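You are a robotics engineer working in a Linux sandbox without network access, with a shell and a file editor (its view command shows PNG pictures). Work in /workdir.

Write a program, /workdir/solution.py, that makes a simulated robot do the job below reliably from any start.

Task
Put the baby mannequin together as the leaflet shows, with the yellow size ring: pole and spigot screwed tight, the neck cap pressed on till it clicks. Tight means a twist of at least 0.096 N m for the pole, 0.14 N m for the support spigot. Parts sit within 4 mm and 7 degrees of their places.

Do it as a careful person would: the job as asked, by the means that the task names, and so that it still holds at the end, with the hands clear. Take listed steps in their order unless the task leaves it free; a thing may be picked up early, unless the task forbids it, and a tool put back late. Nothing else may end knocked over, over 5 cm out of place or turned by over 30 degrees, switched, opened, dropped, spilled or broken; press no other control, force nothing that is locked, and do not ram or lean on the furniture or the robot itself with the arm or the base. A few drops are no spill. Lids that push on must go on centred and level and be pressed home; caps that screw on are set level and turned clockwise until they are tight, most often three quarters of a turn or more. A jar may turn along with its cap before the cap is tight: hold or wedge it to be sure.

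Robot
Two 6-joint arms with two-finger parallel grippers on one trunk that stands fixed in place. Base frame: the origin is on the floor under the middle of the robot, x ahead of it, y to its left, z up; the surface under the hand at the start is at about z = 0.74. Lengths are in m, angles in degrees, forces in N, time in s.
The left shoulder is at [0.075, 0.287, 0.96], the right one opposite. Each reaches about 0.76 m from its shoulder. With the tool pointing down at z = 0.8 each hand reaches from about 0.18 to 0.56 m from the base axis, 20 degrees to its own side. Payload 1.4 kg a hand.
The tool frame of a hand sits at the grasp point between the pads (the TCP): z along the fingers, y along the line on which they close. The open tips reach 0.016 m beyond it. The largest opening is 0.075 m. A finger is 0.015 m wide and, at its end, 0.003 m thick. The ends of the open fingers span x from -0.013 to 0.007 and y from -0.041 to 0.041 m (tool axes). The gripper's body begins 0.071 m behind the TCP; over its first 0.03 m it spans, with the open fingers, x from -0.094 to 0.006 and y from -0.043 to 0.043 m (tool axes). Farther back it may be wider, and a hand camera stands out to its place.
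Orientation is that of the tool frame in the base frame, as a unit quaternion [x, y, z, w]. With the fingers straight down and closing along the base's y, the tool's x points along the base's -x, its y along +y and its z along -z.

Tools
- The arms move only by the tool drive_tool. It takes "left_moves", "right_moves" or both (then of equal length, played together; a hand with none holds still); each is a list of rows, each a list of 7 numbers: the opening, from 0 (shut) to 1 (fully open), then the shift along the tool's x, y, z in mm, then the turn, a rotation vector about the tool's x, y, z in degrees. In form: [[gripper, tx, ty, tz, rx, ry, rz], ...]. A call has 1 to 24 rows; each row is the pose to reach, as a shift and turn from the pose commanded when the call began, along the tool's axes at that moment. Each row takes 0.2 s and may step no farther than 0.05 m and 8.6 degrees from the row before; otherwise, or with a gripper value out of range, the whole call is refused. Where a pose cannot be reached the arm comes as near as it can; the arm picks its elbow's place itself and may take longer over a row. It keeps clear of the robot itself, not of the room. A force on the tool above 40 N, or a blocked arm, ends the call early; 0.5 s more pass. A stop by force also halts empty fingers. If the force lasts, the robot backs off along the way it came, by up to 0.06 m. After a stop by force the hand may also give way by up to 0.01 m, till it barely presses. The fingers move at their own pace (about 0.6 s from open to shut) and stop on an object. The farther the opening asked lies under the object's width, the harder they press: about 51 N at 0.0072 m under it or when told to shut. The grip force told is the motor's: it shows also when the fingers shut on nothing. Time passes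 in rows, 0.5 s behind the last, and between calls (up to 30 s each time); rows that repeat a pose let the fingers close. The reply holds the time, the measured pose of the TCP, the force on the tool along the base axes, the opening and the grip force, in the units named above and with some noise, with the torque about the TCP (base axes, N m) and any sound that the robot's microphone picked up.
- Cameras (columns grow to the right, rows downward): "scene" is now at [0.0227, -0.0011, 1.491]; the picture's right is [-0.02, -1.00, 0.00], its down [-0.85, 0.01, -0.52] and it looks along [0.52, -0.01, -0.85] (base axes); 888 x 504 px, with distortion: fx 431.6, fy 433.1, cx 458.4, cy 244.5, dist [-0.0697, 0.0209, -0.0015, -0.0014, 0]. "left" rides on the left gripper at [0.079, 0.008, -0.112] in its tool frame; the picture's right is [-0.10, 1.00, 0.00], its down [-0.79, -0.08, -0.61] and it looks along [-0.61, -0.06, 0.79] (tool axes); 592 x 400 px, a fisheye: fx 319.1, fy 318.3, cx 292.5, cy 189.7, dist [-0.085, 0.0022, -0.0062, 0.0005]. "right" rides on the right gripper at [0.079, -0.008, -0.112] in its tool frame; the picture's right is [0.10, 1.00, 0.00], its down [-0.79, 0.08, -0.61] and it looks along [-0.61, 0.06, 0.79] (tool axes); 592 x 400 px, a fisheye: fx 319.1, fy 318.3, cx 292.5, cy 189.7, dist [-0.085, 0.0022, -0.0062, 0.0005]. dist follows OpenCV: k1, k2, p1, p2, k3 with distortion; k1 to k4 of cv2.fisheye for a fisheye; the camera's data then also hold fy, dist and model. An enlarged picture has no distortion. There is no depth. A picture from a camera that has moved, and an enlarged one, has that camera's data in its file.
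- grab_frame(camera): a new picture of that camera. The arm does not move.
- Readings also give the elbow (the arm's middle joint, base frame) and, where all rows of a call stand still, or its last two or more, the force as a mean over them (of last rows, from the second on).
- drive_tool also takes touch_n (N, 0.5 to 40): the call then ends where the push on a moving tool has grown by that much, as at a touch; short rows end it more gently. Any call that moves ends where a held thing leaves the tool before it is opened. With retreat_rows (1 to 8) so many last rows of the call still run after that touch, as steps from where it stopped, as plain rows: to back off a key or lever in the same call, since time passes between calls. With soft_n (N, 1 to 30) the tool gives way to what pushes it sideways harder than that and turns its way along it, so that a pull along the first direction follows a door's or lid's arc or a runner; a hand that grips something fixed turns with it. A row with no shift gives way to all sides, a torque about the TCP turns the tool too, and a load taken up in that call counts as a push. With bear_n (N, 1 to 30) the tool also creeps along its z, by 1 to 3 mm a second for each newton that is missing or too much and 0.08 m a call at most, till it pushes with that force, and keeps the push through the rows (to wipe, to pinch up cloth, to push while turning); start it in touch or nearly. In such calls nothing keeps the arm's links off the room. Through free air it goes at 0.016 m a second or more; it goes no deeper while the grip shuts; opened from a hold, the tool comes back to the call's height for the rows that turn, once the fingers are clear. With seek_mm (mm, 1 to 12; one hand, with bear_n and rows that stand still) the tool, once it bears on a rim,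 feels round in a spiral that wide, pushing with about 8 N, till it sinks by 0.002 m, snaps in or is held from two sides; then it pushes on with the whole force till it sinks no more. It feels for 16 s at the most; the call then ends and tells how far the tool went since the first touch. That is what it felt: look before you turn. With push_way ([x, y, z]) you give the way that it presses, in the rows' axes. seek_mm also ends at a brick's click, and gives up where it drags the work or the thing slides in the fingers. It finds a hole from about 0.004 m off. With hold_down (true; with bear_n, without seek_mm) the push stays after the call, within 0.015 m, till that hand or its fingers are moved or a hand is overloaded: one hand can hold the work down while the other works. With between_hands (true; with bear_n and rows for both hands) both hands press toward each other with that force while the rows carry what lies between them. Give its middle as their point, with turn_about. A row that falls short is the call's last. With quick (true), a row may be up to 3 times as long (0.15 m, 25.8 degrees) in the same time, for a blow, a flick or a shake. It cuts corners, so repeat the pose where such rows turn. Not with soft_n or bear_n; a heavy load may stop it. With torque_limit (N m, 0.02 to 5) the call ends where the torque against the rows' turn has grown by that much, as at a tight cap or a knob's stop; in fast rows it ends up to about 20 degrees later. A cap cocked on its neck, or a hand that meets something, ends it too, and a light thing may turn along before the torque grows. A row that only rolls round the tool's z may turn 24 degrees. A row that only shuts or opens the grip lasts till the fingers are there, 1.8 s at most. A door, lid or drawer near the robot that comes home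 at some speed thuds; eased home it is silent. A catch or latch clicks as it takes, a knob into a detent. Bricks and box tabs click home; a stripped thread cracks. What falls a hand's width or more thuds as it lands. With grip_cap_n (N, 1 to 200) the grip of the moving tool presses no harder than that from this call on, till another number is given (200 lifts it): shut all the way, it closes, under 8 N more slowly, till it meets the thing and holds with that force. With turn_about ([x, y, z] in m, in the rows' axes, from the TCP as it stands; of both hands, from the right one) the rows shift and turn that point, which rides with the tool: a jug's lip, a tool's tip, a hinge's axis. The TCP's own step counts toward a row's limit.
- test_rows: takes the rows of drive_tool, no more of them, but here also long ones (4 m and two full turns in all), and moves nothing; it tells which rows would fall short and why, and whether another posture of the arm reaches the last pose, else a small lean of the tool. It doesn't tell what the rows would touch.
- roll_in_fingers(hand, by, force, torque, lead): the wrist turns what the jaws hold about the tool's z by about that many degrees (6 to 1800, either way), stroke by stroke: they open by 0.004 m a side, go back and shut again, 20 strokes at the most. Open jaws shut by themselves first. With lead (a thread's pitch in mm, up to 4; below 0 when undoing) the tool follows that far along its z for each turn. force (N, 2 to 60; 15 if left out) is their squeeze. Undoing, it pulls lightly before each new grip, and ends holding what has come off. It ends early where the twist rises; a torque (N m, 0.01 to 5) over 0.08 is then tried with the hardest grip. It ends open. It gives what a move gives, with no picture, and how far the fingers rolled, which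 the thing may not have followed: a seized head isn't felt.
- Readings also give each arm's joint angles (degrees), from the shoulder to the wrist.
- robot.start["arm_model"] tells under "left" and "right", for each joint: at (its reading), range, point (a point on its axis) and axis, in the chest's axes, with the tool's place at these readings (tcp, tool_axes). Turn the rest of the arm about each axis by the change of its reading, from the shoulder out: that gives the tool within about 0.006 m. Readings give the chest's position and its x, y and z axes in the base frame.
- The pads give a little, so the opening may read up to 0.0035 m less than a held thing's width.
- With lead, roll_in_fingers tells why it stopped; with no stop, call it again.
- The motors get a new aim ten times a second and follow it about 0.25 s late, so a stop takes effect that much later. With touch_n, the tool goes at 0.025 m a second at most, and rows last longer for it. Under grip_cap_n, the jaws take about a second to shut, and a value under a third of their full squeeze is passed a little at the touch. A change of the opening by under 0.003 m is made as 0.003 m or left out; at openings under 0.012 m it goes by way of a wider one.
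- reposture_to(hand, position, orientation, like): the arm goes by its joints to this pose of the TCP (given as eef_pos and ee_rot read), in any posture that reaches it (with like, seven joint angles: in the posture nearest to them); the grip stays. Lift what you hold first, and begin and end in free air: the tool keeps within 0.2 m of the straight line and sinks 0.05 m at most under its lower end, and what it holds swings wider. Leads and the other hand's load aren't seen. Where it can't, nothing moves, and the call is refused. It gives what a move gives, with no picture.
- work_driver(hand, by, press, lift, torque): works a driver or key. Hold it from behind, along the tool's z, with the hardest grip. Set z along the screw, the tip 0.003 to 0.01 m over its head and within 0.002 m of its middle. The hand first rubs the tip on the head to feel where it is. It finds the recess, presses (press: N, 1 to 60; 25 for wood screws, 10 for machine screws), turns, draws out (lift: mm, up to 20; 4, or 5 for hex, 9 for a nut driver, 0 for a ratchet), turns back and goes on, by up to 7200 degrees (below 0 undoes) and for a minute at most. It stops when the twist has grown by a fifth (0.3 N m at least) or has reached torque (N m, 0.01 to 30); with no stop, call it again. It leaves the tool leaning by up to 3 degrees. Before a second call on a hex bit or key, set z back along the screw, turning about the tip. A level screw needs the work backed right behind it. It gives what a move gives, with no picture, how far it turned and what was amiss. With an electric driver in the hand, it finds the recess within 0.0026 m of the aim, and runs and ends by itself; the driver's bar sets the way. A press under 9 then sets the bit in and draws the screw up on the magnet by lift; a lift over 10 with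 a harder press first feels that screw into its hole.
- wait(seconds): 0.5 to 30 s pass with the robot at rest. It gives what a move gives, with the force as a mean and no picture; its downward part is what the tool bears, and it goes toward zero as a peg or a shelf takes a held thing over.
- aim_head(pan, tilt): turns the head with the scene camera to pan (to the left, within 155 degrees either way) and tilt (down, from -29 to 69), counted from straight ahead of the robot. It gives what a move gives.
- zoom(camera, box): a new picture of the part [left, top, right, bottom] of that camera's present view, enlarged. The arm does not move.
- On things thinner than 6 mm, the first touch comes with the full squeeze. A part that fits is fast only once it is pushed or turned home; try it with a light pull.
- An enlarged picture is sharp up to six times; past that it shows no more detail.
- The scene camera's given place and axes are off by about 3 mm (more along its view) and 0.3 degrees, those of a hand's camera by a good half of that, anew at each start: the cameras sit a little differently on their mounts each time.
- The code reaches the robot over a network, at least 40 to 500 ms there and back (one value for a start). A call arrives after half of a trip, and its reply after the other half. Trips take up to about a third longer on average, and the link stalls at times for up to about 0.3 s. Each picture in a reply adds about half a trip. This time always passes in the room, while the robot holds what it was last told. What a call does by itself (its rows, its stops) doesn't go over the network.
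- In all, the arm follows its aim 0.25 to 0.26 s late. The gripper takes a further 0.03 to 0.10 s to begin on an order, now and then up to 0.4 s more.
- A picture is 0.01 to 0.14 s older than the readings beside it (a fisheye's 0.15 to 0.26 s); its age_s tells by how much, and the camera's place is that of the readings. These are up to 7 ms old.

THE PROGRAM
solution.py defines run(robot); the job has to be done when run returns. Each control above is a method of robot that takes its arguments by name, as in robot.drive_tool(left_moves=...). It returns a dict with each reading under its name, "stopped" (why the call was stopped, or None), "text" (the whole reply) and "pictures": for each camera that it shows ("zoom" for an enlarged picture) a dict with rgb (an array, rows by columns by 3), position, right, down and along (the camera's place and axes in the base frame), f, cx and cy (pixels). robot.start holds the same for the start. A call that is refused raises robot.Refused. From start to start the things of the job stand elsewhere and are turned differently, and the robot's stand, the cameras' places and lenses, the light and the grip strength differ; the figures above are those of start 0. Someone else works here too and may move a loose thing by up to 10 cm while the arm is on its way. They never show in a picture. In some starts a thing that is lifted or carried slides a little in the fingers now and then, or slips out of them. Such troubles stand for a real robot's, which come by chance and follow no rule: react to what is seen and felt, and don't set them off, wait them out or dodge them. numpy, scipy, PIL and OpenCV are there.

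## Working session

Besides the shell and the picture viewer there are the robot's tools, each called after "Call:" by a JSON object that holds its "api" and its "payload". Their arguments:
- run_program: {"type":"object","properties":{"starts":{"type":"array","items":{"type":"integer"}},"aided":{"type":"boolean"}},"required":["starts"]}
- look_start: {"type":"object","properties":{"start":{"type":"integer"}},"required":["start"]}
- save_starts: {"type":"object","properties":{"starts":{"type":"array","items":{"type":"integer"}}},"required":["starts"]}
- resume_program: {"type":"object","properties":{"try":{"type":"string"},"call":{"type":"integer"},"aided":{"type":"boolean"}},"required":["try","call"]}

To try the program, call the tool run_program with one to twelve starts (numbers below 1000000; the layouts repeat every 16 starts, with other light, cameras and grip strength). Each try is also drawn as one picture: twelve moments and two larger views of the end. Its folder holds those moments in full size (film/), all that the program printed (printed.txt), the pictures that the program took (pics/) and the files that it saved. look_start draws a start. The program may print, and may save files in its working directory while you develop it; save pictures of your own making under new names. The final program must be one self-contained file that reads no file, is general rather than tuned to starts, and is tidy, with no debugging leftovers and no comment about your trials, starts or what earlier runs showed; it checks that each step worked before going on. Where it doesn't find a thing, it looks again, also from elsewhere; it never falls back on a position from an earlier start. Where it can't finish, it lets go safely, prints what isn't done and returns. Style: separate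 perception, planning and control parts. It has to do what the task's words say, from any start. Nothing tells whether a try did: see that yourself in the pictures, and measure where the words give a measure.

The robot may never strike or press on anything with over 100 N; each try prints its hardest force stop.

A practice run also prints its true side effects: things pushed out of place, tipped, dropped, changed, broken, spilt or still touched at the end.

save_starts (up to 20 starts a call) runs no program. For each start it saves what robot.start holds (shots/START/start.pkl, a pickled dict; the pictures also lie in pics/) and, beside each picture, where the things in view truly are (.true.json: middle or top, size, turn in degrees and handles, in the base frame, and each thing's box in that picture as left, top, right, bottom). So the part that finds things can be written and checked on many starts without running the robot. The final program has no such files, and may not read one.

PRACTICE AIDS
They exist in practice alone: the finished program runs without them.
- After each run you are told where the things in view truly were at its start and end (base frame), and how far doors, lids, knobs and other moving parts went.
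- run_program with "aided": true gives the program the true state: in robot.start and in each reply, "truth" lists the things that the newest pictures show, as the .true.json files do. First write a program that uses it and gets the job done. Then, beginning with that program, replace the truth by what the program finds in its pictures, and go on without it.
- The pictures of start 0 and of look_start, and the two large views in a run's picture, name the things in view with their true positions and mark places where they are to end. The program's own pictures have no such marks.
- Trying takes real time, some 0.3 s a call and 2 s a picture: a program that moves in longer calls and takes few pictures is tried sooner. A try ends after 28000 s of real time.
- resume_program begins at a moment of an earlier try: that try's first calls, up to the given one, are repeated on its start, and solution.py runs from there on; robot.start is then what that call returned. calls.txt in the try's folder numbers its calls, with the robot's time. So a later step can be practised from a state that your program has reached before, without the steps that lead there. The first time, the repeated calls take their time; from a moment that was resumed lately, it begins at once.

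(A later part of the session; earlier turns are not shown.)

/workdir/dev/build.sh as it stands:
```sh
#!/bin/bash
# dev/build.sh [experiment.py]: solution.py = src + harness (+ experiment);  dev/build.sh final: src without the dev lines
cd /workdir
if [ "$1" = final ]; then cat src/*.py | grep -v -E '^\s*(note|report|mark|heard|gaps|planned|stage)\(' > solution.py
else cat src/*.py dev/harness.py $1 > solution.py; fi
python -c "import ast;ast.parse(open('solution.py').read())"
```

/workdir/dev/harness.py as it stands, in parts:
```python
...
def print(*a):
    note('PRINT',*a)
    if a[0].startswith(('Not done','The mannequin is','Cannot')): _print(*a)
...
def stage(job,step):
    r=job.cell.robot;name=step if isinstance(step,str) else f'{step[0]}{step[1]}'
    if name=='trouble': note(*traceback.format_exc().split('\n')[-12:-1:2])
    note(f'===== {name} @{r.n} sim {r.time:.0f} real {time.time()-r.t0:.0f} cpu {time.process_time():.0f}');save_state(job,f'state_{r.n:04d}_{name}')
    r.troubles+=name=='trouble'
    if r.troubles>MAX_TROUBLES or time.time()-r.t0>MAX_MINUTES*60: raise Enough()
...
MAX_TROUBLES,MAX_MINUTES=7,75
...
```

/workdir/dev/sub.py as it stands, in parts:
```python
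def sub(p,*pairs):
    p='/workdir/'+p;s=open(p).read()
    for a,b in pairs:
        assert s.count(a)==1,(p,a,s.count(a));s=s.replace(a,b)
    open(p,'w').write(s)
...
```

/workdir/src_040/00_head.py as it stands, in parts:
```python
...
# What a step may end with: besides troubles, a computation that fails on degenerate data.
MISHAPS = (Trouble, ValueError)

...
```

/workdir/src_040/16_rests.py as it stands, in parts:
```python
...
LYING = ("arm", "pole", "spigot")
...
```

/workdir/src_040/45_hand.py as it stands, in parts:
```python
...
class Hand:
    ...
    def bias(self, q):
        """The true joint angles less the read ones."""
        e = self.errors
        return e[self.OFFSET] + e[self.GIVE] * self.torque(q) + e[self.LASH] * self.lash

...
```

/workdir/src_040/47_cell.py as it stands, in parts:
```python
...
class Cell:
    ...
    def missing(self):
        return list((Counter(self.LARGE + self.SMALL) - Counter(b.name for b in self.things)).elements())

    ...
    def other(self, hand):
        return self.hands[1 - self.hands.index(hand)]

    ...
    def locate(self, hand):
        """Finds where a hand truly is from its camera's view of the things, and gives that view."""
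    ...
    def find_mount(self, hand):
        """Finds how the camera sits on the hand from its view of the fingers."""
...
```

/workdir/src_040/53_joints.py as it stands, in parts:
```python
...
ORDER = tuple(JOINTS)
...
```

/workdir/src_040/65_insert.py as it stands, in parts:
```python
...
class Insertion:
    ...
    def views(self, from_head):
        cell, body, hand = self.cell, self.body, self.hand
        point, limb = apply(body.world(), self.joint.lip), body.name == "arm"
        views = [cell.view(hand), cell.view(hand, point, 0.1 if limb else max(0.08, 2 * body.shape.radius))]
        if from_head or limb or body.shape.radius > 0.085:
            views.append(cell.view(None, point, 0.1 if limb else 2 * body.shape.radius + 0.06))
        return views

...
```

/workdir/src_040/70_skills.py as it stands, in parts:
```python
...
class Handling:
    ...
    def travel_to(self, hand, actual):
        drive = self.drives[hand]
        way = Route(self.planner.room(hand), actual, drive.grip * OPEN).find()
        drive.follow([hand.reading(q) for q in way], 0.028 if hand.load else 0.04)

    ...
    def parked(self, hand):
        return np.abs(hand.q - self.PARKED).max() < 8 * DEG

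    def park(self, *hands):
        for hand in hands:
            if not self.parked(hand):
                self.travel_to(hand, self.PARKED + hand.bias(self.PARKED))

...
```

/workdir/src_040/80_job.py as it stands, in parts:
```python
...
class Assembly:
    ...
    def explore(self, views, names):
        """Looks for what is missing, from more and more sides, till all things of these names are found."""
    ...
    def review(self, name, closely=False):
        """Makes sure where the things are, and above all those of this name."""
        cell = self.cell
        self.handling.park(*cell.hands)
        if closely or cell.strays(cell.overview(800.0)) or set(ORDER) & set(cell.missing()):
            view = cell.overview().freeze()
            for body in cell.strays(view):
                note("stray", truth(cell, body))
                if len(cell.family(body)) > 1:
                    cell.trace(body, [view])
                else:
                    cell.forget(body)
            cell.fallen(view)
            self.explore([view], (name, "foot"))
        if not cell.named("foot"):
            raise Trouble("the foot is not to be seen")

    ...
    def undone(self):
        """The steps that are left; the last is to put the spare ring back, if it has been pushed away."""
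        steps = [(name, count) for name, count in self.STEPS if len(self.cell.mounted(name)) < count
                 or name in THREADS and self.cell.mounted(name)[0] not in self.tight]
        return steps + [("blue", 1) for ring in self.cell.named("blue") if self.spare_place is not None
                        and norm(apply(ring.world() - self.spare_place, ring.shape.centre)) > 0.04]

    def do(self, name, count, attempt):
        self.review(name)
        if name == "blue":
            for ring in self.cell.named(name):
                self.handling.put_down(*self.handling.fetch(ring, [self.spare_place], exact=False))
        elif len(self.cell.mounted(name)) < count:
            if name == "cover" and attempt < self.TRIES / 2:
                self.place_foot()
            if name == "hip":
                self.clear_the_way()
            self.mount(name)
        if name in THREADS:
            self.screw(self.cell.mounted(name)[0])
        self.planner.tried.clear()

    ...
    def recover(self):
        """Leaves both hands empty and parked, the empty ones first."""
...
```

```bash
cd /workdir; sed -n 300,530p src/55_plans.py; cat dev/harness.py | head -150
```

```text
        plan = self.chain(source, [], ends, limb and stops)
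        if stops and plan.cost > self.STOP_COST + (7 if limb else 1.5):
            places = [self.site(rooms, grasps, T) for T in self.free_places(body, 2 if limb else 6, lasting=False)]
            plan = self.chain(source, places, ends, limb)
            if hand and places and plan.goal is None:
                plan = self.chain(source, [], places, True)
                plan.final = False
        return plan

    def chain(self, source, stops, ends, may_pass):
        """Searches a graph of sites and holds; clearance is checked only where the best chain passes."""
        sites, grasps, hands = [source, *stops, *ends], source.grasps, self.cell.hands
        reached = np.array([np.isfinite(site.costs).any(-1) for site in sites])
        h, g = np.nonzero(reached[0] | reached[-len(ends):].any(0))
        n, held = len(sites), grasps.T[g]
        graph = np.full((n + len(g), n + len(g)), np.inf)
        if may_pass:
            facing = held[:, :3, 2] @ held[:, :3, 2].T
            apart = (cdist(held[:, :3, 3], held[:, :3, 3]) > 0.045) | (len(grasps.spins) > 2)
            fit = apart & (facing < 0.1) & (h[:, None] != h)
            graph[n:, n:] = np.where(fit, self.STOP_COST + facing + grasps.cost[g, None] + grasps.cost[g], np.inf)

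        def enter(s):
            costs = sites[s].costs[h, g].min(-1) + 1e-3
            graph[n:, s] = costs + self.STOP_COST * (s <= len(stops))
            graph[s, n:] = costs if s <= len(stops) else np.inf

        def sound(s, node):
            way = h[node - n], g[node - n]
            if sites[s].checked[way]:
                return True
            sites[s].check(*way)
            enter(s)
            return False

        def passable(a, b):
            first, second = (Hold(hands[h[k - n]], held[k - n], 0) for k in (a, b))
            if tools_gap(first.T, second.T, OPEN) > 0.012 and self.meeting(first, second, source.rooms) is not None:
                return True
            alike = [(np.abs(held - hold.T).max((1, 2)) < 0.05) & (h == h[k - n])
                     for hold, k in ((first, a), (second, b))]
            graph[n:, n:][np.ix_(*alike)] += 0.5
            graph[a, b] = np.inf
            return False

        for s in range(n):
            enter(s)
        for _ in range(1500):
            totals, before = dijkstra(graph, indices=0, return_predecessors=True)
            path = [n - len(ends) + totals[n - len(ends):n].argmin()]
            if not np.isfinite(totals[path[0]]):
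                break
            while path[0]:
                path.insert(0, before[path[0]])
            steps = list(zip(path, path[1:]))
            if (all([sound(*sorted(step)) for step in steps if min(step) < n])
                    and all(passable(*step) for step in steps if min(step) >= n)):
                ways = [(h[k - n], g[k - n]) for k in itertools.takewhile(lambda k: k >= n, path[1:])]
                site, spin = sites[path[len(ways) + 1]], source.spin(*ways[0])
                holds = [Hold(hands[i], spin @ grasps.T[k], grasps.width[k]) for i, k in ways]
                return Plan(totals[path[-1]], holds, site.T @ site.spin(*ways[-1]) @ inv(spin), site in ends)
        return Plan()

    def meeting(self, first, second, rooms):
        """A pose of a part in free air where it can pass from one hold to the other, if there is one."""
        tools = [(hold.hand, hold.T @ shift(UP * -back)) for back in (0, 0.06) for hold in (first, second)]
        places, margins = self.in_air, np.full(len(self.in_air), np.inf)
        for hand, T in tools:
            margins = np.minimum(margins, hand.margin(hand.rough(places @ T)))
            places, margins = places[margins > 5 * DEG], margins[margins > 5 * DEG]
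        if not len(places):
            return None
        postures = [(hand, hand.rough(places @ T)) for hand, T in tools]
        gaps = np.min([rooms[self.cell.hands.index(hand)].gap(q, PALM_BALLS) for hand, q in postures], 0)
        (a, r), (b, s) = (hand.balls(q, PALM_BALLS) for hand, q in postures[:2])
        gaps = np.minimum(gaps, (norm(a[:, :, None] - b[:, None]) - r[:, None] - s).min((1, 2)))
        body = np.min([room.tree.query(places[:, :3, 3])[0] for room in rooms], 0) - 0.11
        worth = np.min([gaps / 0.04, body / 0.02, margins / (20 * DEG)], 0)
        best = (worth - (places[:, 2, 3] - TABLE_Z)).argmax()
        return places[best] if worth[best] > 0.35 else None

    def effort(self, body, rooms, T=None):
        """What it costs to take a part where it lies, or in another pose."""
        return self.site(rooms, GRASPS[body.name], body.world() if T is None else T).least()

    def later_rooms(self, body):
        """The obstacles as they will be when it is this part's turn."""
        hosts = {b.name: b for b in self.cell.things if b.parent or b.name == "foot"}
        earlier, ghosts = [name for name in ORDER[:ORDER.index(body.name)] if name not in hosts], []
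        for name in earlier + ["arm"] * (body.name == "arm"):
            ghosts += [Body(name, SHAPES[name], T) for T in seats(name, hosts[JOINTS[name].host])]
            hosts[name] = ghosts[-1]
        return self.rooms([body] + [b for b in self.cell.things if b.name in earlier], ghosts)

    def hindrance(self, body):
        """A loose part that has to be moved before this one can be taken, if there is one."""
        near = [b for b in self.cell.things if b.name in JOINTS and b.parent is None and b is not body
                and norm(b.middle() - body.middle()) < 0.2 + b.shape.radius]
        near.sort(key=lambda b: norm(b.middle() - body.middle()))
        eye = body.middle() + 3 * UP
        owners = first_hit(eye, unit(apply(body.world(), sample_of(body.shape)[0]) - eye), [body] + near)[2]
        covered = np.bincount(owners[owners > 0] - 1, minlength=len(near)) / len(owners)
        if covered.max(initial=0) > 0.12:
            return near[covered.argmax()]
        now = self.effort(body, self.rooms([body]))
        tests = [lambda group: self.effort(body, self.rooms([body, *group])) < now - 2] * bool(now > self.HARD)
        tests += [functools.partial(find, body) for find in self.last_resorts(body) if np.isinf(now)]
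        for helps in tests:
            if helps([]):
                break
            if near and helps(near):
                groups = [[b] for b in near] + list(itertools.combinations(near, 2)) + [near]
                return next(group[0] for group in groups if helps(group))
        return None

    def last_resorts(self, body):
        """The ways to deal with a part that none of its usual grasps can take, the safer one first."""
        return (self.nudge, self.makeshift) if body.name in RINGS else (self.makeshift, self.nudge)

    def makeshift(self, body, without=()):
        holds = [Makeshift(room, body, [T for hand, T in self.tried if hand is room.hand])
                 for room in self.rooms([body, *without])]
        return min([hold for hold in holds if np.isfinite(hold.cost)], key=lambda hold: hold.cost, default=None)

    def nudge(self, body, without=()):
        """For a part that no hand can take: how shut fingers can shove it to where one can."""
        table, rooms, T = self.cell.table, self.rooms([body, *without]), body.world()
        spare = table.spare([b for b in self.cell.things if b not in (body, *without)])
        points = apply(T, sample_of(body.shape)[0])
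        points = points[spare[table.index(points)] > 6 * MM]
        moves = [heading(a * DEG) * length for a in range(60, 301, 15) for length in (0.04, 0.07, 0.1)]
        moves = [m for m in moves if spare[table.index(points + m * Nudge.WAY[:, None, None])].min(initial=1) > 0]
        costs = np.array([self.effort(body, rooms, shift(m) @ T) + 15 * norm(m) for m in moves])
        for i in np.argsort(costs)[:np.isfinite(costs).sum()]:
            best = max((Nudge(room, body, moves[i], tip) for room in rooms for tip in Nudge.tips(body, moves[i])),
                       key=lambda nudge: nudge.worth)
            if np.isfinite(best.worth):
                return best
        return None

    def lift(self, body):
        """How far a part has to go straight up if it is on its host; else nothing."""
        joint = JOINTS.get(body.name)
        hosts = self.cell.mounted(joint.host) if joint else []
        gaps = [(body.world() - T)[:3, 3] for host in hosts for T in seats(body.name, host)]
        return max([joint.rise - gap[2] for gap in gaps if norm(gap[:2]) < 0.012 and gap[2] > -0.015] + [0])

    def next_part(self, name):
        """The part of this name that goes on next, and the poses in which it is home."""
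        cell, joint = self.cell, JOINTS[name]
        done = cell.mounted(name)
        bodies = [b for b in cell.named(name) if b not in done]
        goals = [T for T in seats(name, cell.mounted(joint.host)[0])
                 if all(norm((T - b.world())[:3, 3]) > 0.02 for b in done)]
        if not bodies:
            raise Trouble(f"the {name} is not to be seen")
        if len(goals) == 1 and len(bodies) == 1:
            return bodies[0], goals
        costs = np.array([[min(self.plan(b, [T], joint.rise).cost, 40) for T in goals] for b in bodies])
        others = costs[::-1, ::-1] if costs.shape == (2, 2) else 0
        note("  pairings", costs.tolist())
        i, k = np.unravel_index((1.1 * costs + others).argmin(), costs.shape)
        return bodies[i], [goals[k]]

    def vantage(self, spots, views):
        """The hand and posture from which a hand's camera sees these spots best, and from a new side."""
        random, offers = np.random.default_rng(len(views)), []
        spots, eyes = random.permutation(spots)[:150], np.array([view.eye() for view in views])
        before = unit(spots[:, None] - eyes)
        shown = np.stack([view.shows(view.project(spots)) & self.in_sight(view.eye(), spots) for view in views], 1)
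        for room in [self.room(hand) for hand in self.cell.hands]:
            azimuth, tilt, roll, *place = random.uniform((-1.5, -0.9, -2, 0.3, -0.7, 0.88),
                                                         (1.5, 0.9, 2, 0.75, 0.7, 1.15), (8000, 6)).T
            tools = poses(leaning(azimuth, tilt) @ rotations(UP, roll), np.transpose(place))
            tools = tools[room.hand.margin(room.hand.rough(tools)) > 6 * DEG]
            cameras, actual = tools @ room.hand.mount, room.hand.rough(tools)
            rays = spots - cameras[:, None, :3, 3]
            local = unit(rays) @ cameras[:, :3, :3]
            ahead = (local[..., 2] > 0.75) & (local[..., 1] > -0.45) & (local[..., 1] < 0.05)
            novelty = 1 - (np.einsum("csk,svk->csv", unit(rays), before) * shown).max(-1).clip(0.8, 1)
            worth = ahead * (novelty + 0.01) / np.maximum(norm(rays), 0.25) ** 2
            best = np.argsort(-worth.sum(1))[:150]
            for i in best[room.gap(actual[best], tool_balls(OPEN)) > 0.035][:60:2]:
                offers.append((worth[i] @ self.in_sight(cameras[i, :3, 3], spots), room.hand, actual[i]))
        if not offers:
            raise Trouble("found no place to look from")
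        return max(offers, key=lambda offer: offer[0])[1:]

    def in_sight(self, eye, spots):
        return first_hit(eye, unit(spots - eye), self.cell.things)[0] > norm(spots - eye)

    def feasible(self, hold, body):
        """Tells whether a hand can still reach in for a hold."""
        room, actual = self.room(hold.hand, [body], alone=True), hold.hand.rough(stations(body.world() @ hold.T))
        return (hold.hand.margin(actual).min() > 0
                and room.gaps(actual, tool_balls(hold.span + Grasps.SPARE))[1].min() > -MM)

    def opening(self, hold, body):
        """The opening that leaves the fingers the most room on both of their sides."""
        room, tool = self.room(hold.hand, [body], alone=True), body.world() @ hold.T
        actual = hold.hand.rough(np.array([tool @ shift(UP * -back) for back in Grasps.BACKS]))
        actual = np.where(np.isfinite(actual), actual, hold.hand.actual())

        def worth(opening):
            table, things = room.gaps(actual, tool_balls(opening))
            return min(table.min() + 5 * MM, things.min(), (opening - hold.span) / 2) + opening / 100

        return max(np.minimum(hold.span + np.array([10, 14, 18, 24]) * MM, OPEN), key=worth)

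    def strokes(self, body, point):
        """The hand and the first and last azimuth of the widest turn about an upright axis."""
        best = (0, None, 0, 0)
        for room in self.rooms(body.chain()):
            hand, radial = room.hand, point - room.hand.base()[:3, 3]
            azimuths = np.arctan2(radial[1], radial[0]) + np.arange(-120, 121, 5) * DEG
            actual = hand.rough(poses(leaning(azimuths, 0 * azimuths), point + UP * [[[0]], [[0.025]]]))
            margin = hand.margin(actual).min(0)
            usable = margin > 4 * DEG
            usable[usable] = room.gaps(actual[0, usable], tool_balls(0.042))[1] > 8 * MM
            for a, b in np.flatnonzero(np.diff(np.r_[0, usable, 0])).reshape(-1, 2):
                worth = (b - a) + np.median(margin[a:b]) / DEG / 4
                best = max(best, (worth, hand, azimuths[b - 1], azimuths[a]), key=lambda offer: offer[0])
        if best[2] - best[3] < 40 * DEG:
            raise Trouble(f"no hand can turn the {body.name}")
        return best[1:]

# ---------------------------------------------------------------- dev harness
import pickle, os, time, sys, traceback
from PIL import Image
np.set_printoptions(precision=2, suppress=True, linewidth=170)
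NAMES={'mannequin foot':'foot','cover ring':'cover','yellow size ring':'yellow','hip piece':'hip','waist piece':'waist','chest piece':'chest','neck piece':'neck','mannequin arm':'arm','pole':'pole','support spigot':'spigot','neck cap':'cap','peg board':'board','arm holder':'holder','blue size ring':'blue'}
_out=open('out.txt','w');_print=print;START=int(os.getcwd().split('start')[-1]) if 'start' in os.getcwd() else -1
def _r(x): return round(float(x),2) if isinstance(x,(float,np.floating)) else type(x)(_r(y) for y in x) if isinstance(x,(list,tuple)) else x
def note(*a): _print(*[_r(x) for x in a],file=_out,flush=True)
def print(*a):
    note('PRINT',*a)
    if a[0].startswith(('Not done','The mannequin is','Cannot')): _print(*a)
class Spy:
    def __init__(s,robot): s.r=robot;s.start=robot.start;s.Refused=robot.Refused;s.n=0;s.troubles=0;s.log=[];s.truth=robot.start.get('truth');s.last=robot.start;s.spent={};s.t0=time.time();s.time=0
    def __getattr__(s,k):
        def f(**a):
            t=time.time();r=getattr(s.r,k)(**a);s.n+=1;s.last=r;u=s.spent.setdefault(k,[0,0]);u[0]+=1;u[1]+=time.time()-t;s.time=r.get('time',s.time)
            if r.get('truth') and r.get('pictures'): s.truth=r['truth']+[t for t in s.truth or [] if t['name'] not in [u['name'] for u in r['truth']]]
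            s.log.append((s.n,k,a,{x:y for x,y in r.items() if x not in('pictures','truth')}));return r
        return f
_vi=View.__init__
def _keep(self,picture,*a): _vi(self,picture,*a);self.rgb=picture['rgb']
View.__init__=_keep
def rgb_of(v):
    w,b,g=cv2.split(v.tones)[:3];m=b-g/3;return (np.exp(cv2.merge([m+w/2,m+g,m-w/2]))-10).clip(0,255).astype(np.uint8)
def draw(view,fit=None,bodies=()):
    big=view.rgb.shape[:2]!=view.tones.shape[:2];img=rgb_of(view) if big else view.rgb.copy()
    es=[e for e in fit.edges if e.view is view] if fit else [Edges(view,b,list(bodies),.002,300) for b in bodies]
    for e in es:
        if not e.count: continue
        P=view.project(apply(e.body.world(),e.local));fo=e.found if fit else np.ones(len(P))
        for p,f in zip(P,fo): cv2.circle(img,tuple(int(x) for x in p*16),14,(0,255,0) if f>.4 else (255,0,0),-1,cv2.LINE_AA,4)
    return img
def sheet(name,imgs):
    im=Image.new('RGB',(sum(i.shape[1] for i in imgs),max(i.shape[0] for i in imgs)));x=0
    for i in imgs: im.paste(Image.fromarray(i),(x,0));x+=i.shape[1]
    im.save(name+'.jpg',quality=85)
def truth(cell,b):
    ts=[t for t in cell.robot.truth or [] if NAMES.get(t['name'])==b.name]
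    if not ts: return f'<{b.name} {np.round(b.middle()*1e3).astype(int)} t{np.degrees(angle(b.world()[:3,2],UP)):.0f}>'
    t=min(ts,key=lambda t:norm(t['centre']-b.middle()))
    return f"<{b.name} {np.round(np.array(t['centre'])*1e3).astype(int)} y{t['yaw']:.0f} t{t['tilt']} err {np.round((b.middle()-t['centre'])/MM,1)} t{np.degrees(angle(b.world()[:3,2],UP)):.0f}>"
def mark(body,*a): body.marks=a
def report(cell,views,sought,hands,sg,scale):
    bad,priors,fit=sg.denied,sg.priors,sg.fit
    if hands or bad or scale:
        moved={id(p.frame):p.miss() for p in priors}
        note(f'    @{cell.robot.n} look{"*" if scale else ""}{" DENIED" if bad else ""} all {fit.support()[0]:.2f}',*[f'{h.name[0]}{norm(moved[id(h.tool)][:3])/MM:.1f}' for h in hands],
             *[f"{b.name} {[round(float(fit.support(b,v)[0]),2) for v in views]} n{fit.support(b)[1]:.0f} d{norm(moved[id(b)][:3])/MM:.1f}/{norm(moved[id(b)][3:])/DEG:.1f} {truth(cell,b)}" for b in sought])
        sheet(f'{cell.robot.n:04d}_{"_".join(b.name for b in sought)}{"_wide" if scale else ""}',[draw(v,fit) for v in views])
def heard(r):
    s=' | '.join(l for l in r['text'].split('\n') if not any(l.startswith(k) for k in("stops so far","left_","right_",'chest','head','time','truth','left joints','right joints')))[:400]
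    if s.strip(): note('    HEARD',s)
def gaps(ins,what):
    g=ins.gap()/MM;note(f'  @{ins.cell.robot.n} {what}',np.array([g@ins.side,g@ins.across,g[2]]),f'of {ins.joint.travel/MM:.0f}',ins.hand.force)
def planned(cell,body,plan):
    note(f'plan {body.name} @{cell.robot.n} cpu{time.process_time():.0f}',plan.cost,[f'{h.hand.name[0]} w{h.width/MM:.0f} t{np.degrees(angle((body.world()@h.T)[:3,2],-UP)):.0f}' for h in plan.holds],plan.final,plan.goal is not None and (plan.goal[:3,3]/MM).astype(int))
def save_state(job,name):
    c=job.cell;fr={id(h.tool):h.name for h in c.hands};fr.update({id(b):i for i,b in enumerate(c.things)})
    d=dict(n=c.robot.n,head=c.head.T,things=[(b.name,b.T,b.spread,fr.get(id(b.parent)),b in job.tight) for b in c.things],table={k:v for k,v in vars(c.table).items() if k!='points'},tried=[(h.name,T) for h,T in job.planner.tried],
      hands=[({k:getattr(h,k) for k in('errors','covariance','lash','mount','q','width')},fr.get(id(h.load)),{k:v for k,v in vars(job.handling.drives[h]).items() if k not in('cell','hand')}) for h in c.hands])
    pickle.dump(d,open(name+'.pkl','wb'))
def stage(job,step):
    r=job.cell.robot;name=step if isinstance(step,str) else f'{step[0]}{step[1]}'
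    if name=='trouble': note(*traceback.format_exc().split('\n')[-12:-1:2])
    note(f'===== {name} @{r.n} sim {r.time:.0f} real {time.time()-r.t0:.0f} cpu {time.process_time():.0f}');save_state(job,f'state_{r.n:04d}_{name}')
    r.troubles+=name=='trouble'
    if r.troubles>MAX_TROUBLES or time.time()-r.t0>MAX_MINUTES*60: raise Enough()
class Enough(Exception): pass
MAX_TROUBLES,MAX_MINUTES=7,75
def restore(job,d,now=None):
    c=job.cell;c.head=Frame(d['head']);c.things=[Body(n,SHAPES[n],T) for n,T,*_ in d['things']];c.table=t=Table.__new__(Table);vars(t).update(d['table'])
    t.points=np.dstack([np.moveaxis(np.indices(t.SIZE),0,-1)*t.CELL+t.CORNER,np.full(t.SIZE,TABLE_Z)])
    fr={h.name:h.tool for h in c.hands};fr.update(dict(enumerate(c.things)))
    for b,(_,_,sp,par,tight) in zip(c.things,d['things']): b.spread=sp;b.parent=fr.get(par);job.tight+=[b]*tight
    job.planner.tried=[(c.hands[HANDS.index(n)],T) for n,T in d['tried']]
    for h,(v,load,dr) in zip(c.hands,d['hands']):
        vars(h).update(v);h.load=fr.get(load);vars(job.handling.drives[h]).update(dr);h._place()
        if now: h.read(now)
def finish(r):
    pickle.dump(r.log,open('log.pkl','wb'));import resource
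    note('END sim',r.time,'real',round(time.time()-r.t0),'cpu',round(time.process_time()),'MB',resource.getrusage(0).ru_maxrss//1024,{k:(n,round(t)) for k,(n,t) in r.spent.items()})
_run=run;RESUME=None
def run(robot):
    spy=Spy(robot)
    if RESUME:
        d=pickle.load(open(RESUME,'rb'));now=spy.start;spy.start=pickle.load(open(os.path.dirname(RESUME)+'/start.pkl','rb'));spy.n=d['n'];Assembly.survey=lambda job: restore(job,d,now)
    pickle.dump(spy.start,open('start.pkl','wb'))
    try: _run(spy)
    except Enough: note('ABORTED');_print('ABORTED')
    except Exception as e: note(traceback.format_exc());_print('CRASH',repr(e))
    finally: finish(spy)
```

```bash
cd /workdir; grep -h '^PRINT' runs/03[0-9]_start*/out.txt | grep -v 'put together' | sed 's/^PRINT //' | sort | uniq -c | sort -rn | head -50; ls -d runs/03[0-9]_start* | wc -l
```

```text
     83 While letting go: found no free way for the arm.
     47 While letting go: a pose is out of reach.
     15 The cap: found no free way for the arm.
     13 The pole: the pole is not to be seen.
     11 The pole: the pole does not go on.
     10 The arm: found no free way for the arm.
      8 The arm: the arm is not where it was.
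      7 The waist: found no free way for the arm.
      7 The arm: found no way to handle the arm.
      6 The yellow: found no free way for the arm.
      6 The spigot: the spigot is not where it was.
      6 The spigot: the spigot is not to be seen.
      6 The cover: the fingers have missed the cover.
      5 The yellow: the yellow does not go on.
      5 The cover: the cover is not where it was.
      5 The cap: the cap or the foot is not where it was.
      5 The cap: the cap is not where it was.
      4 The waist: the waist has slipped out of the fingers.
      4 The spigot: a pose is out of reach.
      4 The neck: the neck is not where it was.
      4 The neck: found no free way for the arm.
      4 The cap: the cap does not go on.
      4 The cap: found no way to handle the cap.
      4 The arm: the arm does not go on.
      4 The arm: a pose is out of reach.
      4 Not done: cap.
      3 While letting go: the left arm was stopped: stopped in row 24 (left hand): the force on the tool passed its limit at 42 N (the readings are from after the stop); the commanded pose is now the measured one.
      3 While letting go: the left arm was stopped: stopped in row 19 (left hand): the force on the tool passed its limit at 42 N (the readings are from after the stop); the commanded pose is now the measured one.
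      3 The pole: the pole is not where it was.
      3 The arm: the fingers have missed the arm.
      3 The arm: the arm is not to be seen.
      2 While letting go: the left arm was stopped: stopped in row 4 (left hand): the force on the tool passed its limit at 40 N (the readings are from after the stop); the commanded pose is now the measured one.
      2 While letting go: the left arm was stopped: stopped in row 20 (left hand): the force on the tool passed its limit at 43 N (the readings are from after the stop); the commanded pose is now the measured one.
      2 The yellow: the yellow or the foot is not where it was.
      2 The spigot: the spigot has slipped out of the fingers.
      2 The pole: the pole has slipped out of the fingers.
      2 The hip: the hip has slipped out of the fingers.
      2 The hip: the arm is not where it was.
      2 The hip: found no way to handle the arm.
      2 The cap: a pose is out of reach.
      1 the neck is not where it was
      1 not seen
      1 While letting go: the left arm was stopped: stopped in row 5 (left hand): the force on the tool passed its limit at 41 N (the readings are from after the stop); the commanded pose is now the measured one.
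      1 While letting go: the left arm was stopped: stopped in row 24 (left hand): the force on the tool passed its limit at 41 N (the readings are from after the stop); the commanded pose is now the measured one.
      1 While letting go: the left arm was stopped: stopped in row 23 (left hand): the force on the tool passed its limit at 44 N (the readings are from after the stop); the commanded pose is now the measured one.
      1 While letting go: the left arm was stopped: stopped in row 23 (left hand): the force on the tool passed its limit at 43 N (the readings are from after the stop); the commanded pose is now the measured one.
      1 While letting go: the left arm was stopped: stopped in row 23 (left hand): the force on the tool passed its limit at 40 N (the readings are from after the stop); the commanded pose is now the measured one.
      1 While letting go: the left arm was stopped: stopped in row 22 (left hand): the force on the tool passed its limit at 43 N (the readings are from after the stop); the commanded pose is now the measured one.
      1 While letting go: the left arm was stopped: stopped in row 21 (left hand): the force on the tool passed its limit at 42 N (the readings are from after the stop); the commanded pose is now the measured one.
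      1 While letting go: the left arm was stopped: stopped in row 20 (left hand): the force on the tool passed its limit at 44 N (the readings are from after the stop); the commanded pose is now the measured one.
69
```

```bash
cd /workdir; grep -h 'stroke' runs/039_start112/out.txt | cut -c1-220; cat src/50_room.py | sed -n 85,180p
```

```text
  stroke 0.65 [0.06 0.02 0.05 0.07 0.08] 17.2 51.4 <pole [395 -10 800] y20 t0 err [ 2.2 -3.5  0.9] t0> <foot [395 -10 756] y82 t0 err [ 2.8 -3.6  1.1] t0>
  stroke 1.3 [0.06 0.05 0.06 0.02 0.06] 17.2 50.8 <pole [395 -10 799] y145 t0 err [ 2.2 -3.6  1.5] t0> <foot [395 -10 756] y82 t0 err [ 2.9 -3.7  0.9] t0>
  stroke 1.95 [0.07 0.04 0.06 0.07 0.06] 17.2 50.9 <pole [395 -10 798] y-88 t0 err [ 2.3 -3.7  2.2] t0> <foot [395 -10 756] y82 t0 err [ 2.9 -3.8  0.8] t0>
  stroke 2.6 [0.07 0.07 0.07 0.07 0.07] 17.2 51.1 <pole [396 -10 798] y38 t0 err [ 1.6 -3.6  1.8] t0> <foot [396 -10 756] y82 t0 err [ 2.1 -3.7  0.7] t0>
  stroke 3.26 [0.06 0.04 0.05 0.05 0.04] 17.2 51.5 <pole [396 -10 797] y163 t0 err [ 1.8 -3.6  2.6] t0> <foot [396 -10 756] y82 t0 err [ 2.2 -3.6  0.8] t0>
  stroke 3.91 [0.06 0.07 0.05 0.08 0.08] 17.2 51.2 <pole [396 -10 796] y-71 t0 err [ 2.1 -3.6  3.5] t0> <foot [396 -10 756] y82 t0 err [ 2.2 -3.7  0.9] t0>
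  stroke 4.29 [0.39 0.38 0.33] 17.2 51.0 <pole [396 -10 795] y55 t0 err [ 2.3 -3.6  4.4] t1> <foot [396 -10 756] y82 t0 err [ 2.3 -3.6  1. ] t0>
  stroke 0.65 [0.08 0.03 0.05 0.07 0.06] 26.1 51.0 <spigot [395 -10 849] y68 t0 err [ 1.9 -3.6  1.3] t0> <foot [395 -10 756] y82 t0 err [ 3.1 -3.9  1.2] t0>
  stroke 1.3 [0.07 0.1  0.1  0.08 0.08] 25.7 50.8 <spigot [396 -10 848] y-166 t0 err [ 1.3 -3.7  2.2] t0> <foot [396 -10 756] y82 t0 err [ 2.2 -3.9  1. ] t0>
  stroke 1.95 [0.1  0.05 0.06 0.07 0.1 ] 24.6 51.2 <spigot [396 -10 848] y-42 t0 err [ 1.6 -3.7  2. ] t0> <foot [396 -10 756] y82 t0 err [ 2.2 -3.8  1.1] t0>
  stroke 2.6 [0.04 0.04 0.06 0.06 0.04] 24.6 51.4 <spigot [396 -10 847] y80 t0 err [ 1.8 -3.7  2.6] t0> <foot [396 -10 756] y82 t0 err [ 2.3 -3.8  1.1] t0>
  stroke 3.25 [0.06 0.07 0.08 0.06 0.03] 25.0 50.9 <spigot [396 -10 846] y-146 t0 err [ 2.1 -3.8  3.3] t1> <foot [396 -10 756] y82 t0 err [ 2.3 -3.8  1.2] t0>
  stroke 3.9 [0.06 0.09 0.05 0.09 0.06] 25.7 51.9 <spigot [396 -10 845] y-17 t0 err [ 2.2 -3.8  3.8] t1> <foot [396 -10 756] y82 t0 err [ 2.3 -3.7  1.2] t0>
  stroke 4.28 [0.55 0.64 0.62] 24.2 50.9 <spigot [396 -10 844] y109 t0 err [ 2.3 -4.   4.3] t1> <foot [396 -10 756] y82 t0 err [ 2.3 -3.8  1.2] t0>
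    def tools(self, actual):
        return self.hand.base() @ self.hand.linkage.forward(actual)

    def free(self, way):
        travel, load = self.length(way[:, None], self.ends), self.hand.load
        need = np.maximum(self.end_gaps + 7 * self.wanted * travel,
                          np.minimum(self.end_gaps + self.steepness * travel, 2 * MM))
        free = self.room.gap(way, self.on_tool) >= np.minimum(need.min(1), self.wanted)
        if load is not None:
            T, table = self.tools(np.r_[way, self.ends]) @ load.T, self.room.table
            inside, rise = table.inside[table.index(T[:, :3, 3])], T[:, 2, 2]
            free &= inside[:-2] > min(*inside[-2:], 0.05) - 0.01
            free &= (rise[:-2] > min(*rise[-2:], np.cos(12 * DEG)) - 0.01) | (not self.bulky)
        return free

    def passable(self, a, b):
        way = self.between(a, b)[:0:-1]
        return all(self.free(way[k::4]).all() for k in range(min(4, len(way))))

    def exits(self, end):
        """Postures straight up from an end, or back along its tool, or both; one list for each way."""
        T = self.tools(end)
        ways = unit([UP, -T[:3, 2], UP - T[:3, 2], UP - T[:3, 2] * (2, 2, 0)])
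        return self.hand.rough(poses(np.eye(3), ways[:, None] * np.array([0.02, 0.04, 0.08, 0.14])[:, None]) @ T)

    def stations(self, count):
        """Postures scattered about the way, near its ends, and anywhere before the robot."""
        random, (A, B), size = self.random, self.tools(self.ends), 12 * count
        t = random.uniform(-0.3, 1.3, size).clip(0, 1)[:, None]
        near = random.choice([0.25, 0.6, 1.0, 1.5], size)[:, None]
        R = A[:3, :3] @ Rotation.from_rotvec(t * rotvec(A[:3, :3].T @ B[:3, :3])).as_matrix()
        turns = random.normal(0, 0.45, (size, 3)) * near * (not self.bulky, not self.bulky, 1)
        p = A[:3, 3] + t * (B - A)[:3, 3] + near * random.uniform((-0.2, -0.15, -0.08), (0.1, 0.15, 0.3), (size, 3))
        actual = self.hand.rough(poses(Rotation.from_rotvec(turns).as_matrix() @ R, p))
        if not self.bulky:
            actual[::8] = random.uniform((-70, -40, 30, -80, 20, -110), (90, 70, 150, 85, 160, 110),
                                         actual[::8].shape) * DEG
        return actual[self.hand.margin(actual) > 3 * DEG][:count]

    def grow(self, tree, target):
        """Adds to a tree one stride toward the target, if there is room for it."""
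        nodes, parents = tree
        lengths = self.length(np.array(nodes), target)
        i = lengths.argmin()
        way = self.between(nodes[i], nodes[i] + (target - nodes[i]) * min(self.STRIDE / (lengths[i] + 1e-9), 1))[1:]
        count = np.r_[self.free(way), False].argmin()
        if count >= min(len(way), 2):
            nodes.append(way[count - 1])
            parents.append(i)
        return count == len(way)

    def search(self, effort):
        trees = [([end], [0]) for end in self.ends]
        for (nodes, parents), end in zip(trees, self.ends):
            for line in self.exits(end):
                last = 0
                for q in itertools.takewhile(lambda q: self.hand.margin(q) > 2 * DEG, line):
                    if not self.passable(nodes[last], q):
                        break
                    nodes.append(q)
                    parents.append(last)
                    last = len(nodes) - 1
        for k, station in enumerate(self.stations(effort)):
            one, other = trees[k % 2], trees[1 - k % 2]
            size = len(one[0])
            self.grow(one, station)
            while len(one[0]) > size and self.grow(other, one[0][-1]):
                if self.length(other[0][-1], one[0][-1]) < 1e-6:
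                    return self.branch(*trees[0])[::-1] + self.branch(*trees[1])[1:]
        return None

    @staticmethod
    def branch(nodes, parents):
        path = [len(nodes) - 1]
        while path[-1]:
            path.append(parents[path[-1]])
        return [nodes[i] for i in path]

    def shorten(self, path):
        for _ in range(2 if len(path) > 2 else 0):
            marks = [path[0]] + [q for a, b in itertools.pairwise(path) for q in np.linspace(a, b, 4)[1:]]
            path, i = [marks[0]], 0
            while i < len(marks) - 1:
                i = next((k for k in range(len(marks) - 1, i + 1, -1) if self.passable(marks[i], marks[k])), i + 1)
                path.append(marks[i])
            path = path[::-1]
        return path

    def paced(self, a, b):
        way = self.between(a, b)
        gaps = minimum_filter1d(self.room.gap(way, self.on_tool), 5)
        rows = np.cumsum(self.length(way[1], way[0]) / (gaps.clip(2 * MM) + 8 * MM))
        even = np.linspace(rows[0], rows[-1], int(rows[-1] - rows[0]) + 2)
        shares = np.interp(even, rows, np.linspace(0, 1, len(way)))
        return a + shares[1:, None] * (b - a)
```

```bash
cd /workdir; sed -n 1,50p src/80_job.py; sed -n '/def run(self)/,$p' src/80_job.py
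```

```text
# ======================================================================================
# The job
# ======================================================================================

class Assembly:
    STEPS = (("cover", 1), ("pole", 1), ("yellow", 1), ("spigot", 1), ("hip", 1), ("waist", 1), ("chest", 1),
             ("arm", 1), ("arm", 2), ("neck", 1), ("cap", 1))
    LOOKOUTS = np.array([(10, 9, 91, 80, 94, -65), (26, 12, 82, 62, 76, -31), (17, 10, 89, 79, 90, 2),
                         (15, 23, 67, 80, 95, 34)]) * DEG
    TRIES = 10

    def __init__(self, robot):
        self.cell = Cell(robot)
        self.planner = Planner(self.cell)
        self.handling = Handling(self.cell, self.planner)
        self.tight, self.spare_place = [], None

    def survey(self):
        """Finds the things from the head, then from both hands, which also shows how the arms truly stand."""
        cell, handling = self.cell, self.handling
        for drive in handling.drives.values():
            drive.follow([handling.PARKED])
        cell.call("aim_head", pan=8, tilt=56)
        views = [cell.survey()]
        for hand in cell.hands:
            mounted = False
            for q in self.LOOKOUTS:
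                handling.travel_to(hand, q + hand.bias(q))
                mounted = mounted or cell.find_mount(hand)
                views.append(cell.locate(hand))
            handling.park(hand)
        cell.things = [body for body in cell.things if body.name not in LYING]
        self.explore(views, ORDER + ("foot",))
        self.spare_place = next((ring.world() for ring in cell.named("blue")), None)

    def explore(self, views, names):
        """Looks for what is missing, from more and more sides, till all things of these names are found."""
        cell, handling = self.cell, self.handling
        for look in range(8):
            targets = cell.seek(views)
            if not targets or not set(names) & set(cell.missing()) or look == 7:
                break
            hand, posture = self.planner.vantage(targets[look % len(targets)], views)
            handling.park(cell.other(hand))
            handling.travel_to(hand, posture)
            views.append(cell.locate(hand))
        handling.park(*cell.hands)

    def run(self):
        self.survey()
        tries = Counter()
        while self.undone() and tries[self.undone()[0]] < self.TRIES:
            step = self.undone()[0]
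            tries[step] += 1
            stage(self, step)
            try:
                self.do(*step, tries[step])
                if not self.undone():
                    self.review("blue", closely=True)
            except MISHAPS as trouble:
                print(f"The {step[0]}: {trouble}.")
                stage(self, "trouble")
                self.recover()

    def recover(self):
        """Leaves both hands empty and parked, the empty ones first."""
        for hand in sorted(self.cell.hands, key=lambda hand: hand.load is not None) * 3:
            try:
                if hand.load or not self.handling.parked(hand):
                    self.handling.recover(hand)
            except MISHAPS as trouble:
                print(f"While letting go: {trouble}.")


def run(robot):
    assembly = Assembly(robot)
    try:
        assembly.run()
    except MISHAPS as trouble:
        print(f"Cannot go on: {trouble}.")
    left = [name for name, _ in assembly.undone()]
    print("Not done: " + ", ".join(left) + "." if left else "The mannequin is put together.")
```

```bash
cd /workdir; cat > /tmp/e.py <<'E'
import sys
sys.path.insert(0,'dev')
from sub import sub
sub('src/80_job.py',
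("""    TRIES = 10

""","""    NEEDED, TRIES = ("foot",) + ORDER, 10

"""),
("""        self.tight, self.spare_place = [], None

""","""        self.tight, self.spare_place = [], None

    @contextlib.contextmanager
    def attempt(self, what):
        \"\"\"If the step within does not work out, says so and leaves both hands empty and parked.\"\"\"
        try:
            yield
        except MISHAPS as trouble:
            print(f"The {what}: {trouble}.")
            stage(self, "trouble")
            self.recover()

"""),
("""            for q in self.LOOKOUTS:
                handling.travel_to(hand, q + hand.bias(q))
                mounted = mounted or cell.find_mount(hand)
                views.append(cell.locate(hand))
            handling.park(hand)
        cell.things = [body for body in cell.things if body.name not in LYING]
        self.explore(views, ORDER + ("foot",))
""","""            for q in self.LOOKOUTS:
                with self.attempt("survey"):
                    handling.park(cell.other(hand))
                    handling.travel_to(hand, q + hand.bias(q))
                    mounted = mounted or cell.find_mount(hand)
                    views.append(cell.locate(hand))
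        cell.things = [body for body in cell.things if body.name not in LYING]
        with self.attempt("survey"):
            handling.park(*cell.hands)
            self.explore(views, self.NEEDED)
"""),
("or set(ORDER) & set(cell.missing()):","or set(self.NEEDED) & set(cell.missing()):"),
("def do(self, name, count, attempt):","def do(self, name, count, tries):"),
("""if name == "cover" and attempt < self.TRIES / 2:""","""if name == "cover" and tries < self.TRIES / 2:"""),
("""            try:
                self.do(*step, tries[step])
                if not self.undone():
                    self.review("blue", closely=True)
            except MISHAPS as trouble:
                print(f"The {step[0]}: {trouble}.")
                stage(self, "trouble")
                self.recover()
""","""            with self.attempt(step[0]):
                self.do(*step, tries[step])
                if not self.undone():
                    self.review("blue", closely=True)
"""))
sub('src/00_head.py',("MISHAPS = (Trouble, ValueError)","MISHAPS = (Trouble, ValueError, IndexError)"))
sub('dev/harness.py',("MAX_TROUBLES,MAX_MINUTES=7,75","MAX_TROUBLES,MAX_MINUTES=9,75"))
E
python /tmp/e.py; sed -n 14,62p src/80_job.py; cat dev/replay.py; sed -n 1,84p src/50_room.py
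```

```text
    def __init__(self, robot):
        self.cell = Cell(robot)
        self.planner = Planner(self.cell)
        self.handling = Handling(self.cell, self.planner)
        self.tight, self.spare_place = [], None

    @contextlib.contextmanager
    def attempt(self, what):
        """If the step within does not work out, says so and leaves both hands empty and parked."""
        try:
            yield
        except MISHAPS as trouble:
            print(f"The {what}: {trouble}.")
            stage(self, "trouble")
            self.recover()

    def survey(self):
        """Finds the things from the head, then from both hands, which also shows how the arms truly stand."""
        cell, handling = self.cell, self.handling
        for drive in handling.drives.values():
            drive.follow([handling.PARKED])
        cell.call("aim_head", pan=8, tilt=56)
        views = [cell.survey()]
        for hand in cell.hands:
            mounted = False
            for q in self.LOOKOUTS:
                with self.attempt("survey"):
                    handling.park(cell.other(hand))
                    handling.travel_to(hand, q + hand.bias(q))
                    mounted = mounted or cell.find_mount(hand)
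                    views.append(cell.locate(hand))
        cell.things = [body for body in cell.things if body.name not in LYING]
        with self.attempt("survey"):
            handling.park(*cell.hands)
            self.explore(views, self.NEEDED)
        self.spare_place = next((ring.world() for ring in cell.named("blue")), None)

    def explore(self, views, names):
        """Looks for what is missing, from more and more sides, till all things of these names are found."""
        cell, handling = self.cell, self.handling
        for look in range(8):
            targets = cell.seek(views)
            if not targets or not set(names) & set(cell.missing()) or look == 7:
                break
            hand, posture = self.planner.vantage(targets[look % len(targets)], views)
            handling.park(cell.other(hand))
            handling.travel_to(hand, posture)
            views.append(cell.locate(hand))
        handling.park(*cell.hands)
# replay(run, n) -> job restored at state n with the present src, its robot answering from the run's log
import sys;sys.path.insert(0,'/workdir/dev')
from lib import *
class Diverged(Exception): pass
class Rep:
    Refused=KeyError;truth=None;time=0;t0=0;troubles=-99
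    def __init__(s,D,n):
        s.n=n;s.start=pickle.load(open(D+'/start.pkl','rb'));s.LOG={n:(k,a,r) for n,k,a,r in pickle.load(open(D+'/log.pkl','rb'))}
        s.FILES=dict(zip([n for n in s.LOG if s.LOG[n][0] in('zoom','grab_frame')],sorted(glob.glob(D+'/pics/*.png'),key=lambda f:int(os.path.basename(f).split('_')[0]))[3:]))
    def __getattr__(s,k):
        def f(**a):
            s.n+=1
            if s.n not in s.LOG or s.LOG[s.n][0]!=k: raise Diverged(s.n)
            r=dict(s.LOG[s.n][2])
            if k in('zoom','grab_frame'): f=s.FILES[s.n];r['pictures']={f.split('_')[-1][:-4]:loadpic(f)}
            return r
        return f
_vi=View.__init__
def _keep(self,picture,*a): _vi(self,picture,*a);self.rgb=picture['rgb']
View.__init__=_keep
def replay(run,n=None):
    D='/workdir/runs/'+run
    if n is None: return Assembly(Rep(D,0))
    d=pickle.load(open(sorted(glob.glob(f'{D}/state_{n:04d}*'))[0],'rb'));job=Assembly(Rep(D,d['n']));restore(job,d)
    for h in job.cell.hands: h.squeeze=0
    return job


# ======================================================================================
# Planning: clearance and paths
# ======================================================================================

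AROUND = unit([way for way in itertools.product((-1, 0, 1), repeat=3) if any(way)])


class Room:
    """What one arm has to keep clear of: the table, the things, the other arm and the stand."""
    FAR = 0.04
    STAND = np.array([0.16, 0.92])

    def __init__(self, hand, table, bodies, other=None):
        self.hand, self.table, self.other = hand, table, other
        self.heights = table.unknown_heights()
        points = [apply(b.world(), cloud(b.shape)) for b in bodies] + [np.zeros((1, 3))]
        self.tree = cKDTree(np.concatenate(points), balanced_tree=False)

    def gaps(self, actual, on_tool):
        """For each posture, the least gap to the table, and that to anything else."""
        centres, radii = self.hand.balls(actual, on_tool)
        x, y, z = np.moveaxis(centres, -1, 0)
        gaps = np.full(x.shape, self.FAR)
        for chosen in (radii < 0.015, radii >= 0.015):
            reach = self.FAR + radii[chosen].max()
            gaps[..., chosen] = self.tree.query(centres[..., chosen, :], distance_upper_bound=reach)[0]
        gaps = np.minimum(gaps, z - self.heights[self.table.index(centres)])
        stand = np.minimum(np.maximum(x - self.STAND[0], z - self.STAND[1]), np.hypot(x, y) - 0.12)
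        stand[..., :len(LINK_BALLS[1])] = np.inf
        gaps = np.minimum(gaps, stand)
        if self.other is not None:
            near = (np.abs(centres - self.other[:, :3].mean(0)) < np.ptp(self.other[:, :3], axis=0) + 0.1).all(-1)
            gaps[near] = np.minimum(gaps[near], (cdist(centres[near], self.other[:, :3]) - self.other[:, 3]).min(1))
        return (z - radii).min(-1) - TABLE_Z, np.minimum((gaps - radii).min(-1), self.FAR)

    def gap(self, actual, on_tool):
        return np.minimum(*self.gaps(actual, on_tool))

    def way_out(self, move, opening):
        """The straight move, as like this one as may be, on which the tool keeps clear of things."""
        hand = self.hand
        ways = unit(np.concatenate([[unit(move)]] + [unit(move) + share * AROUND for share in (0.35, 0.9, 2.5)]))
        moves = np.concatenate([ways * norm(move) * share for share in (1, 0.5)])
        actual = hand.rough(poses(np.eye(3), moves[:, None] * np.linspace(0, 1, 8)[1:, None]) @ hand.tool.T)
        usable = hand.margin(actual).min(1) > min(hand.margin(hand.actual()) - 0.5 * DEG, 0)
        if not usable.any():
            return np.zeros(3)
        moves, gaps = moves[usable], self.gap(actual[usable], hand.cargo(opening)) / MM
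        worth = gaps.min(1).clip(None, 2) + gaps.clip(None, 8).mean(1) / 3 + 5 * moves @ move / (move @ move)
        return moves[worth.argmax()]


class Route:
    """Finds an arm's way to a true posture, by two trees that grow toward each other.

    The gap to be kept narrows toward both ends. A load stays over the table, a bulky one upright.
    """
    LEVERS = np.array([0.5, 0.5, 0.45, 0.25, 0.2, 0.15])
    STRIDE = 0.1

    def __init__(self, room, goal, opening):
        self.room, self.hand, self.random = room, room.hand, np.random.default_rng(0)
        self.ends, self.on_tool = np.array([self.hand.actual(), goal]), self.hand.cargo(opening)
        self.end_gaps = room.gap(self.ends, self.on_tool) - 1.5 * MM
        self.bulky = self.hand.load is not None and self.hand.load.shape.radius > 0.085
        self.wanted = self.steepness = None

    def find(self):
        """True postures along the way, the closer together the nearer they are to things."""
        for self.wanted, self.steepness, effort in ((0.02, 0.3, 400), (0.012, 0.25, 700), (0.006, 0.15, 1500),
                                                    (0.004, 0.03, 1500)):
            path = self.ends if self.passable(*self.ends) else self.search(effort)
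            if path is not None:
                return np.concatenate([self.paced(a, b) for a, b in itertools.pairwise(self.shorten(path))])
        raise Trouble("found no free way for the arm")

    def length(self, a, b):
        return norm((a - b) * self.LEVERS)

    def between(self, a, b):
        return np.linspace(a, b, int(self.length(a, b) / (0.4 * self.wanted + 0.004)) + 2)
```

```bash
cd /workdir; dev/build.sh final && python dev/lint.py && dev/build.sh
```

```text
unknown attrs ['Refused', 'grab_frame', 'zoom']
unused []
```

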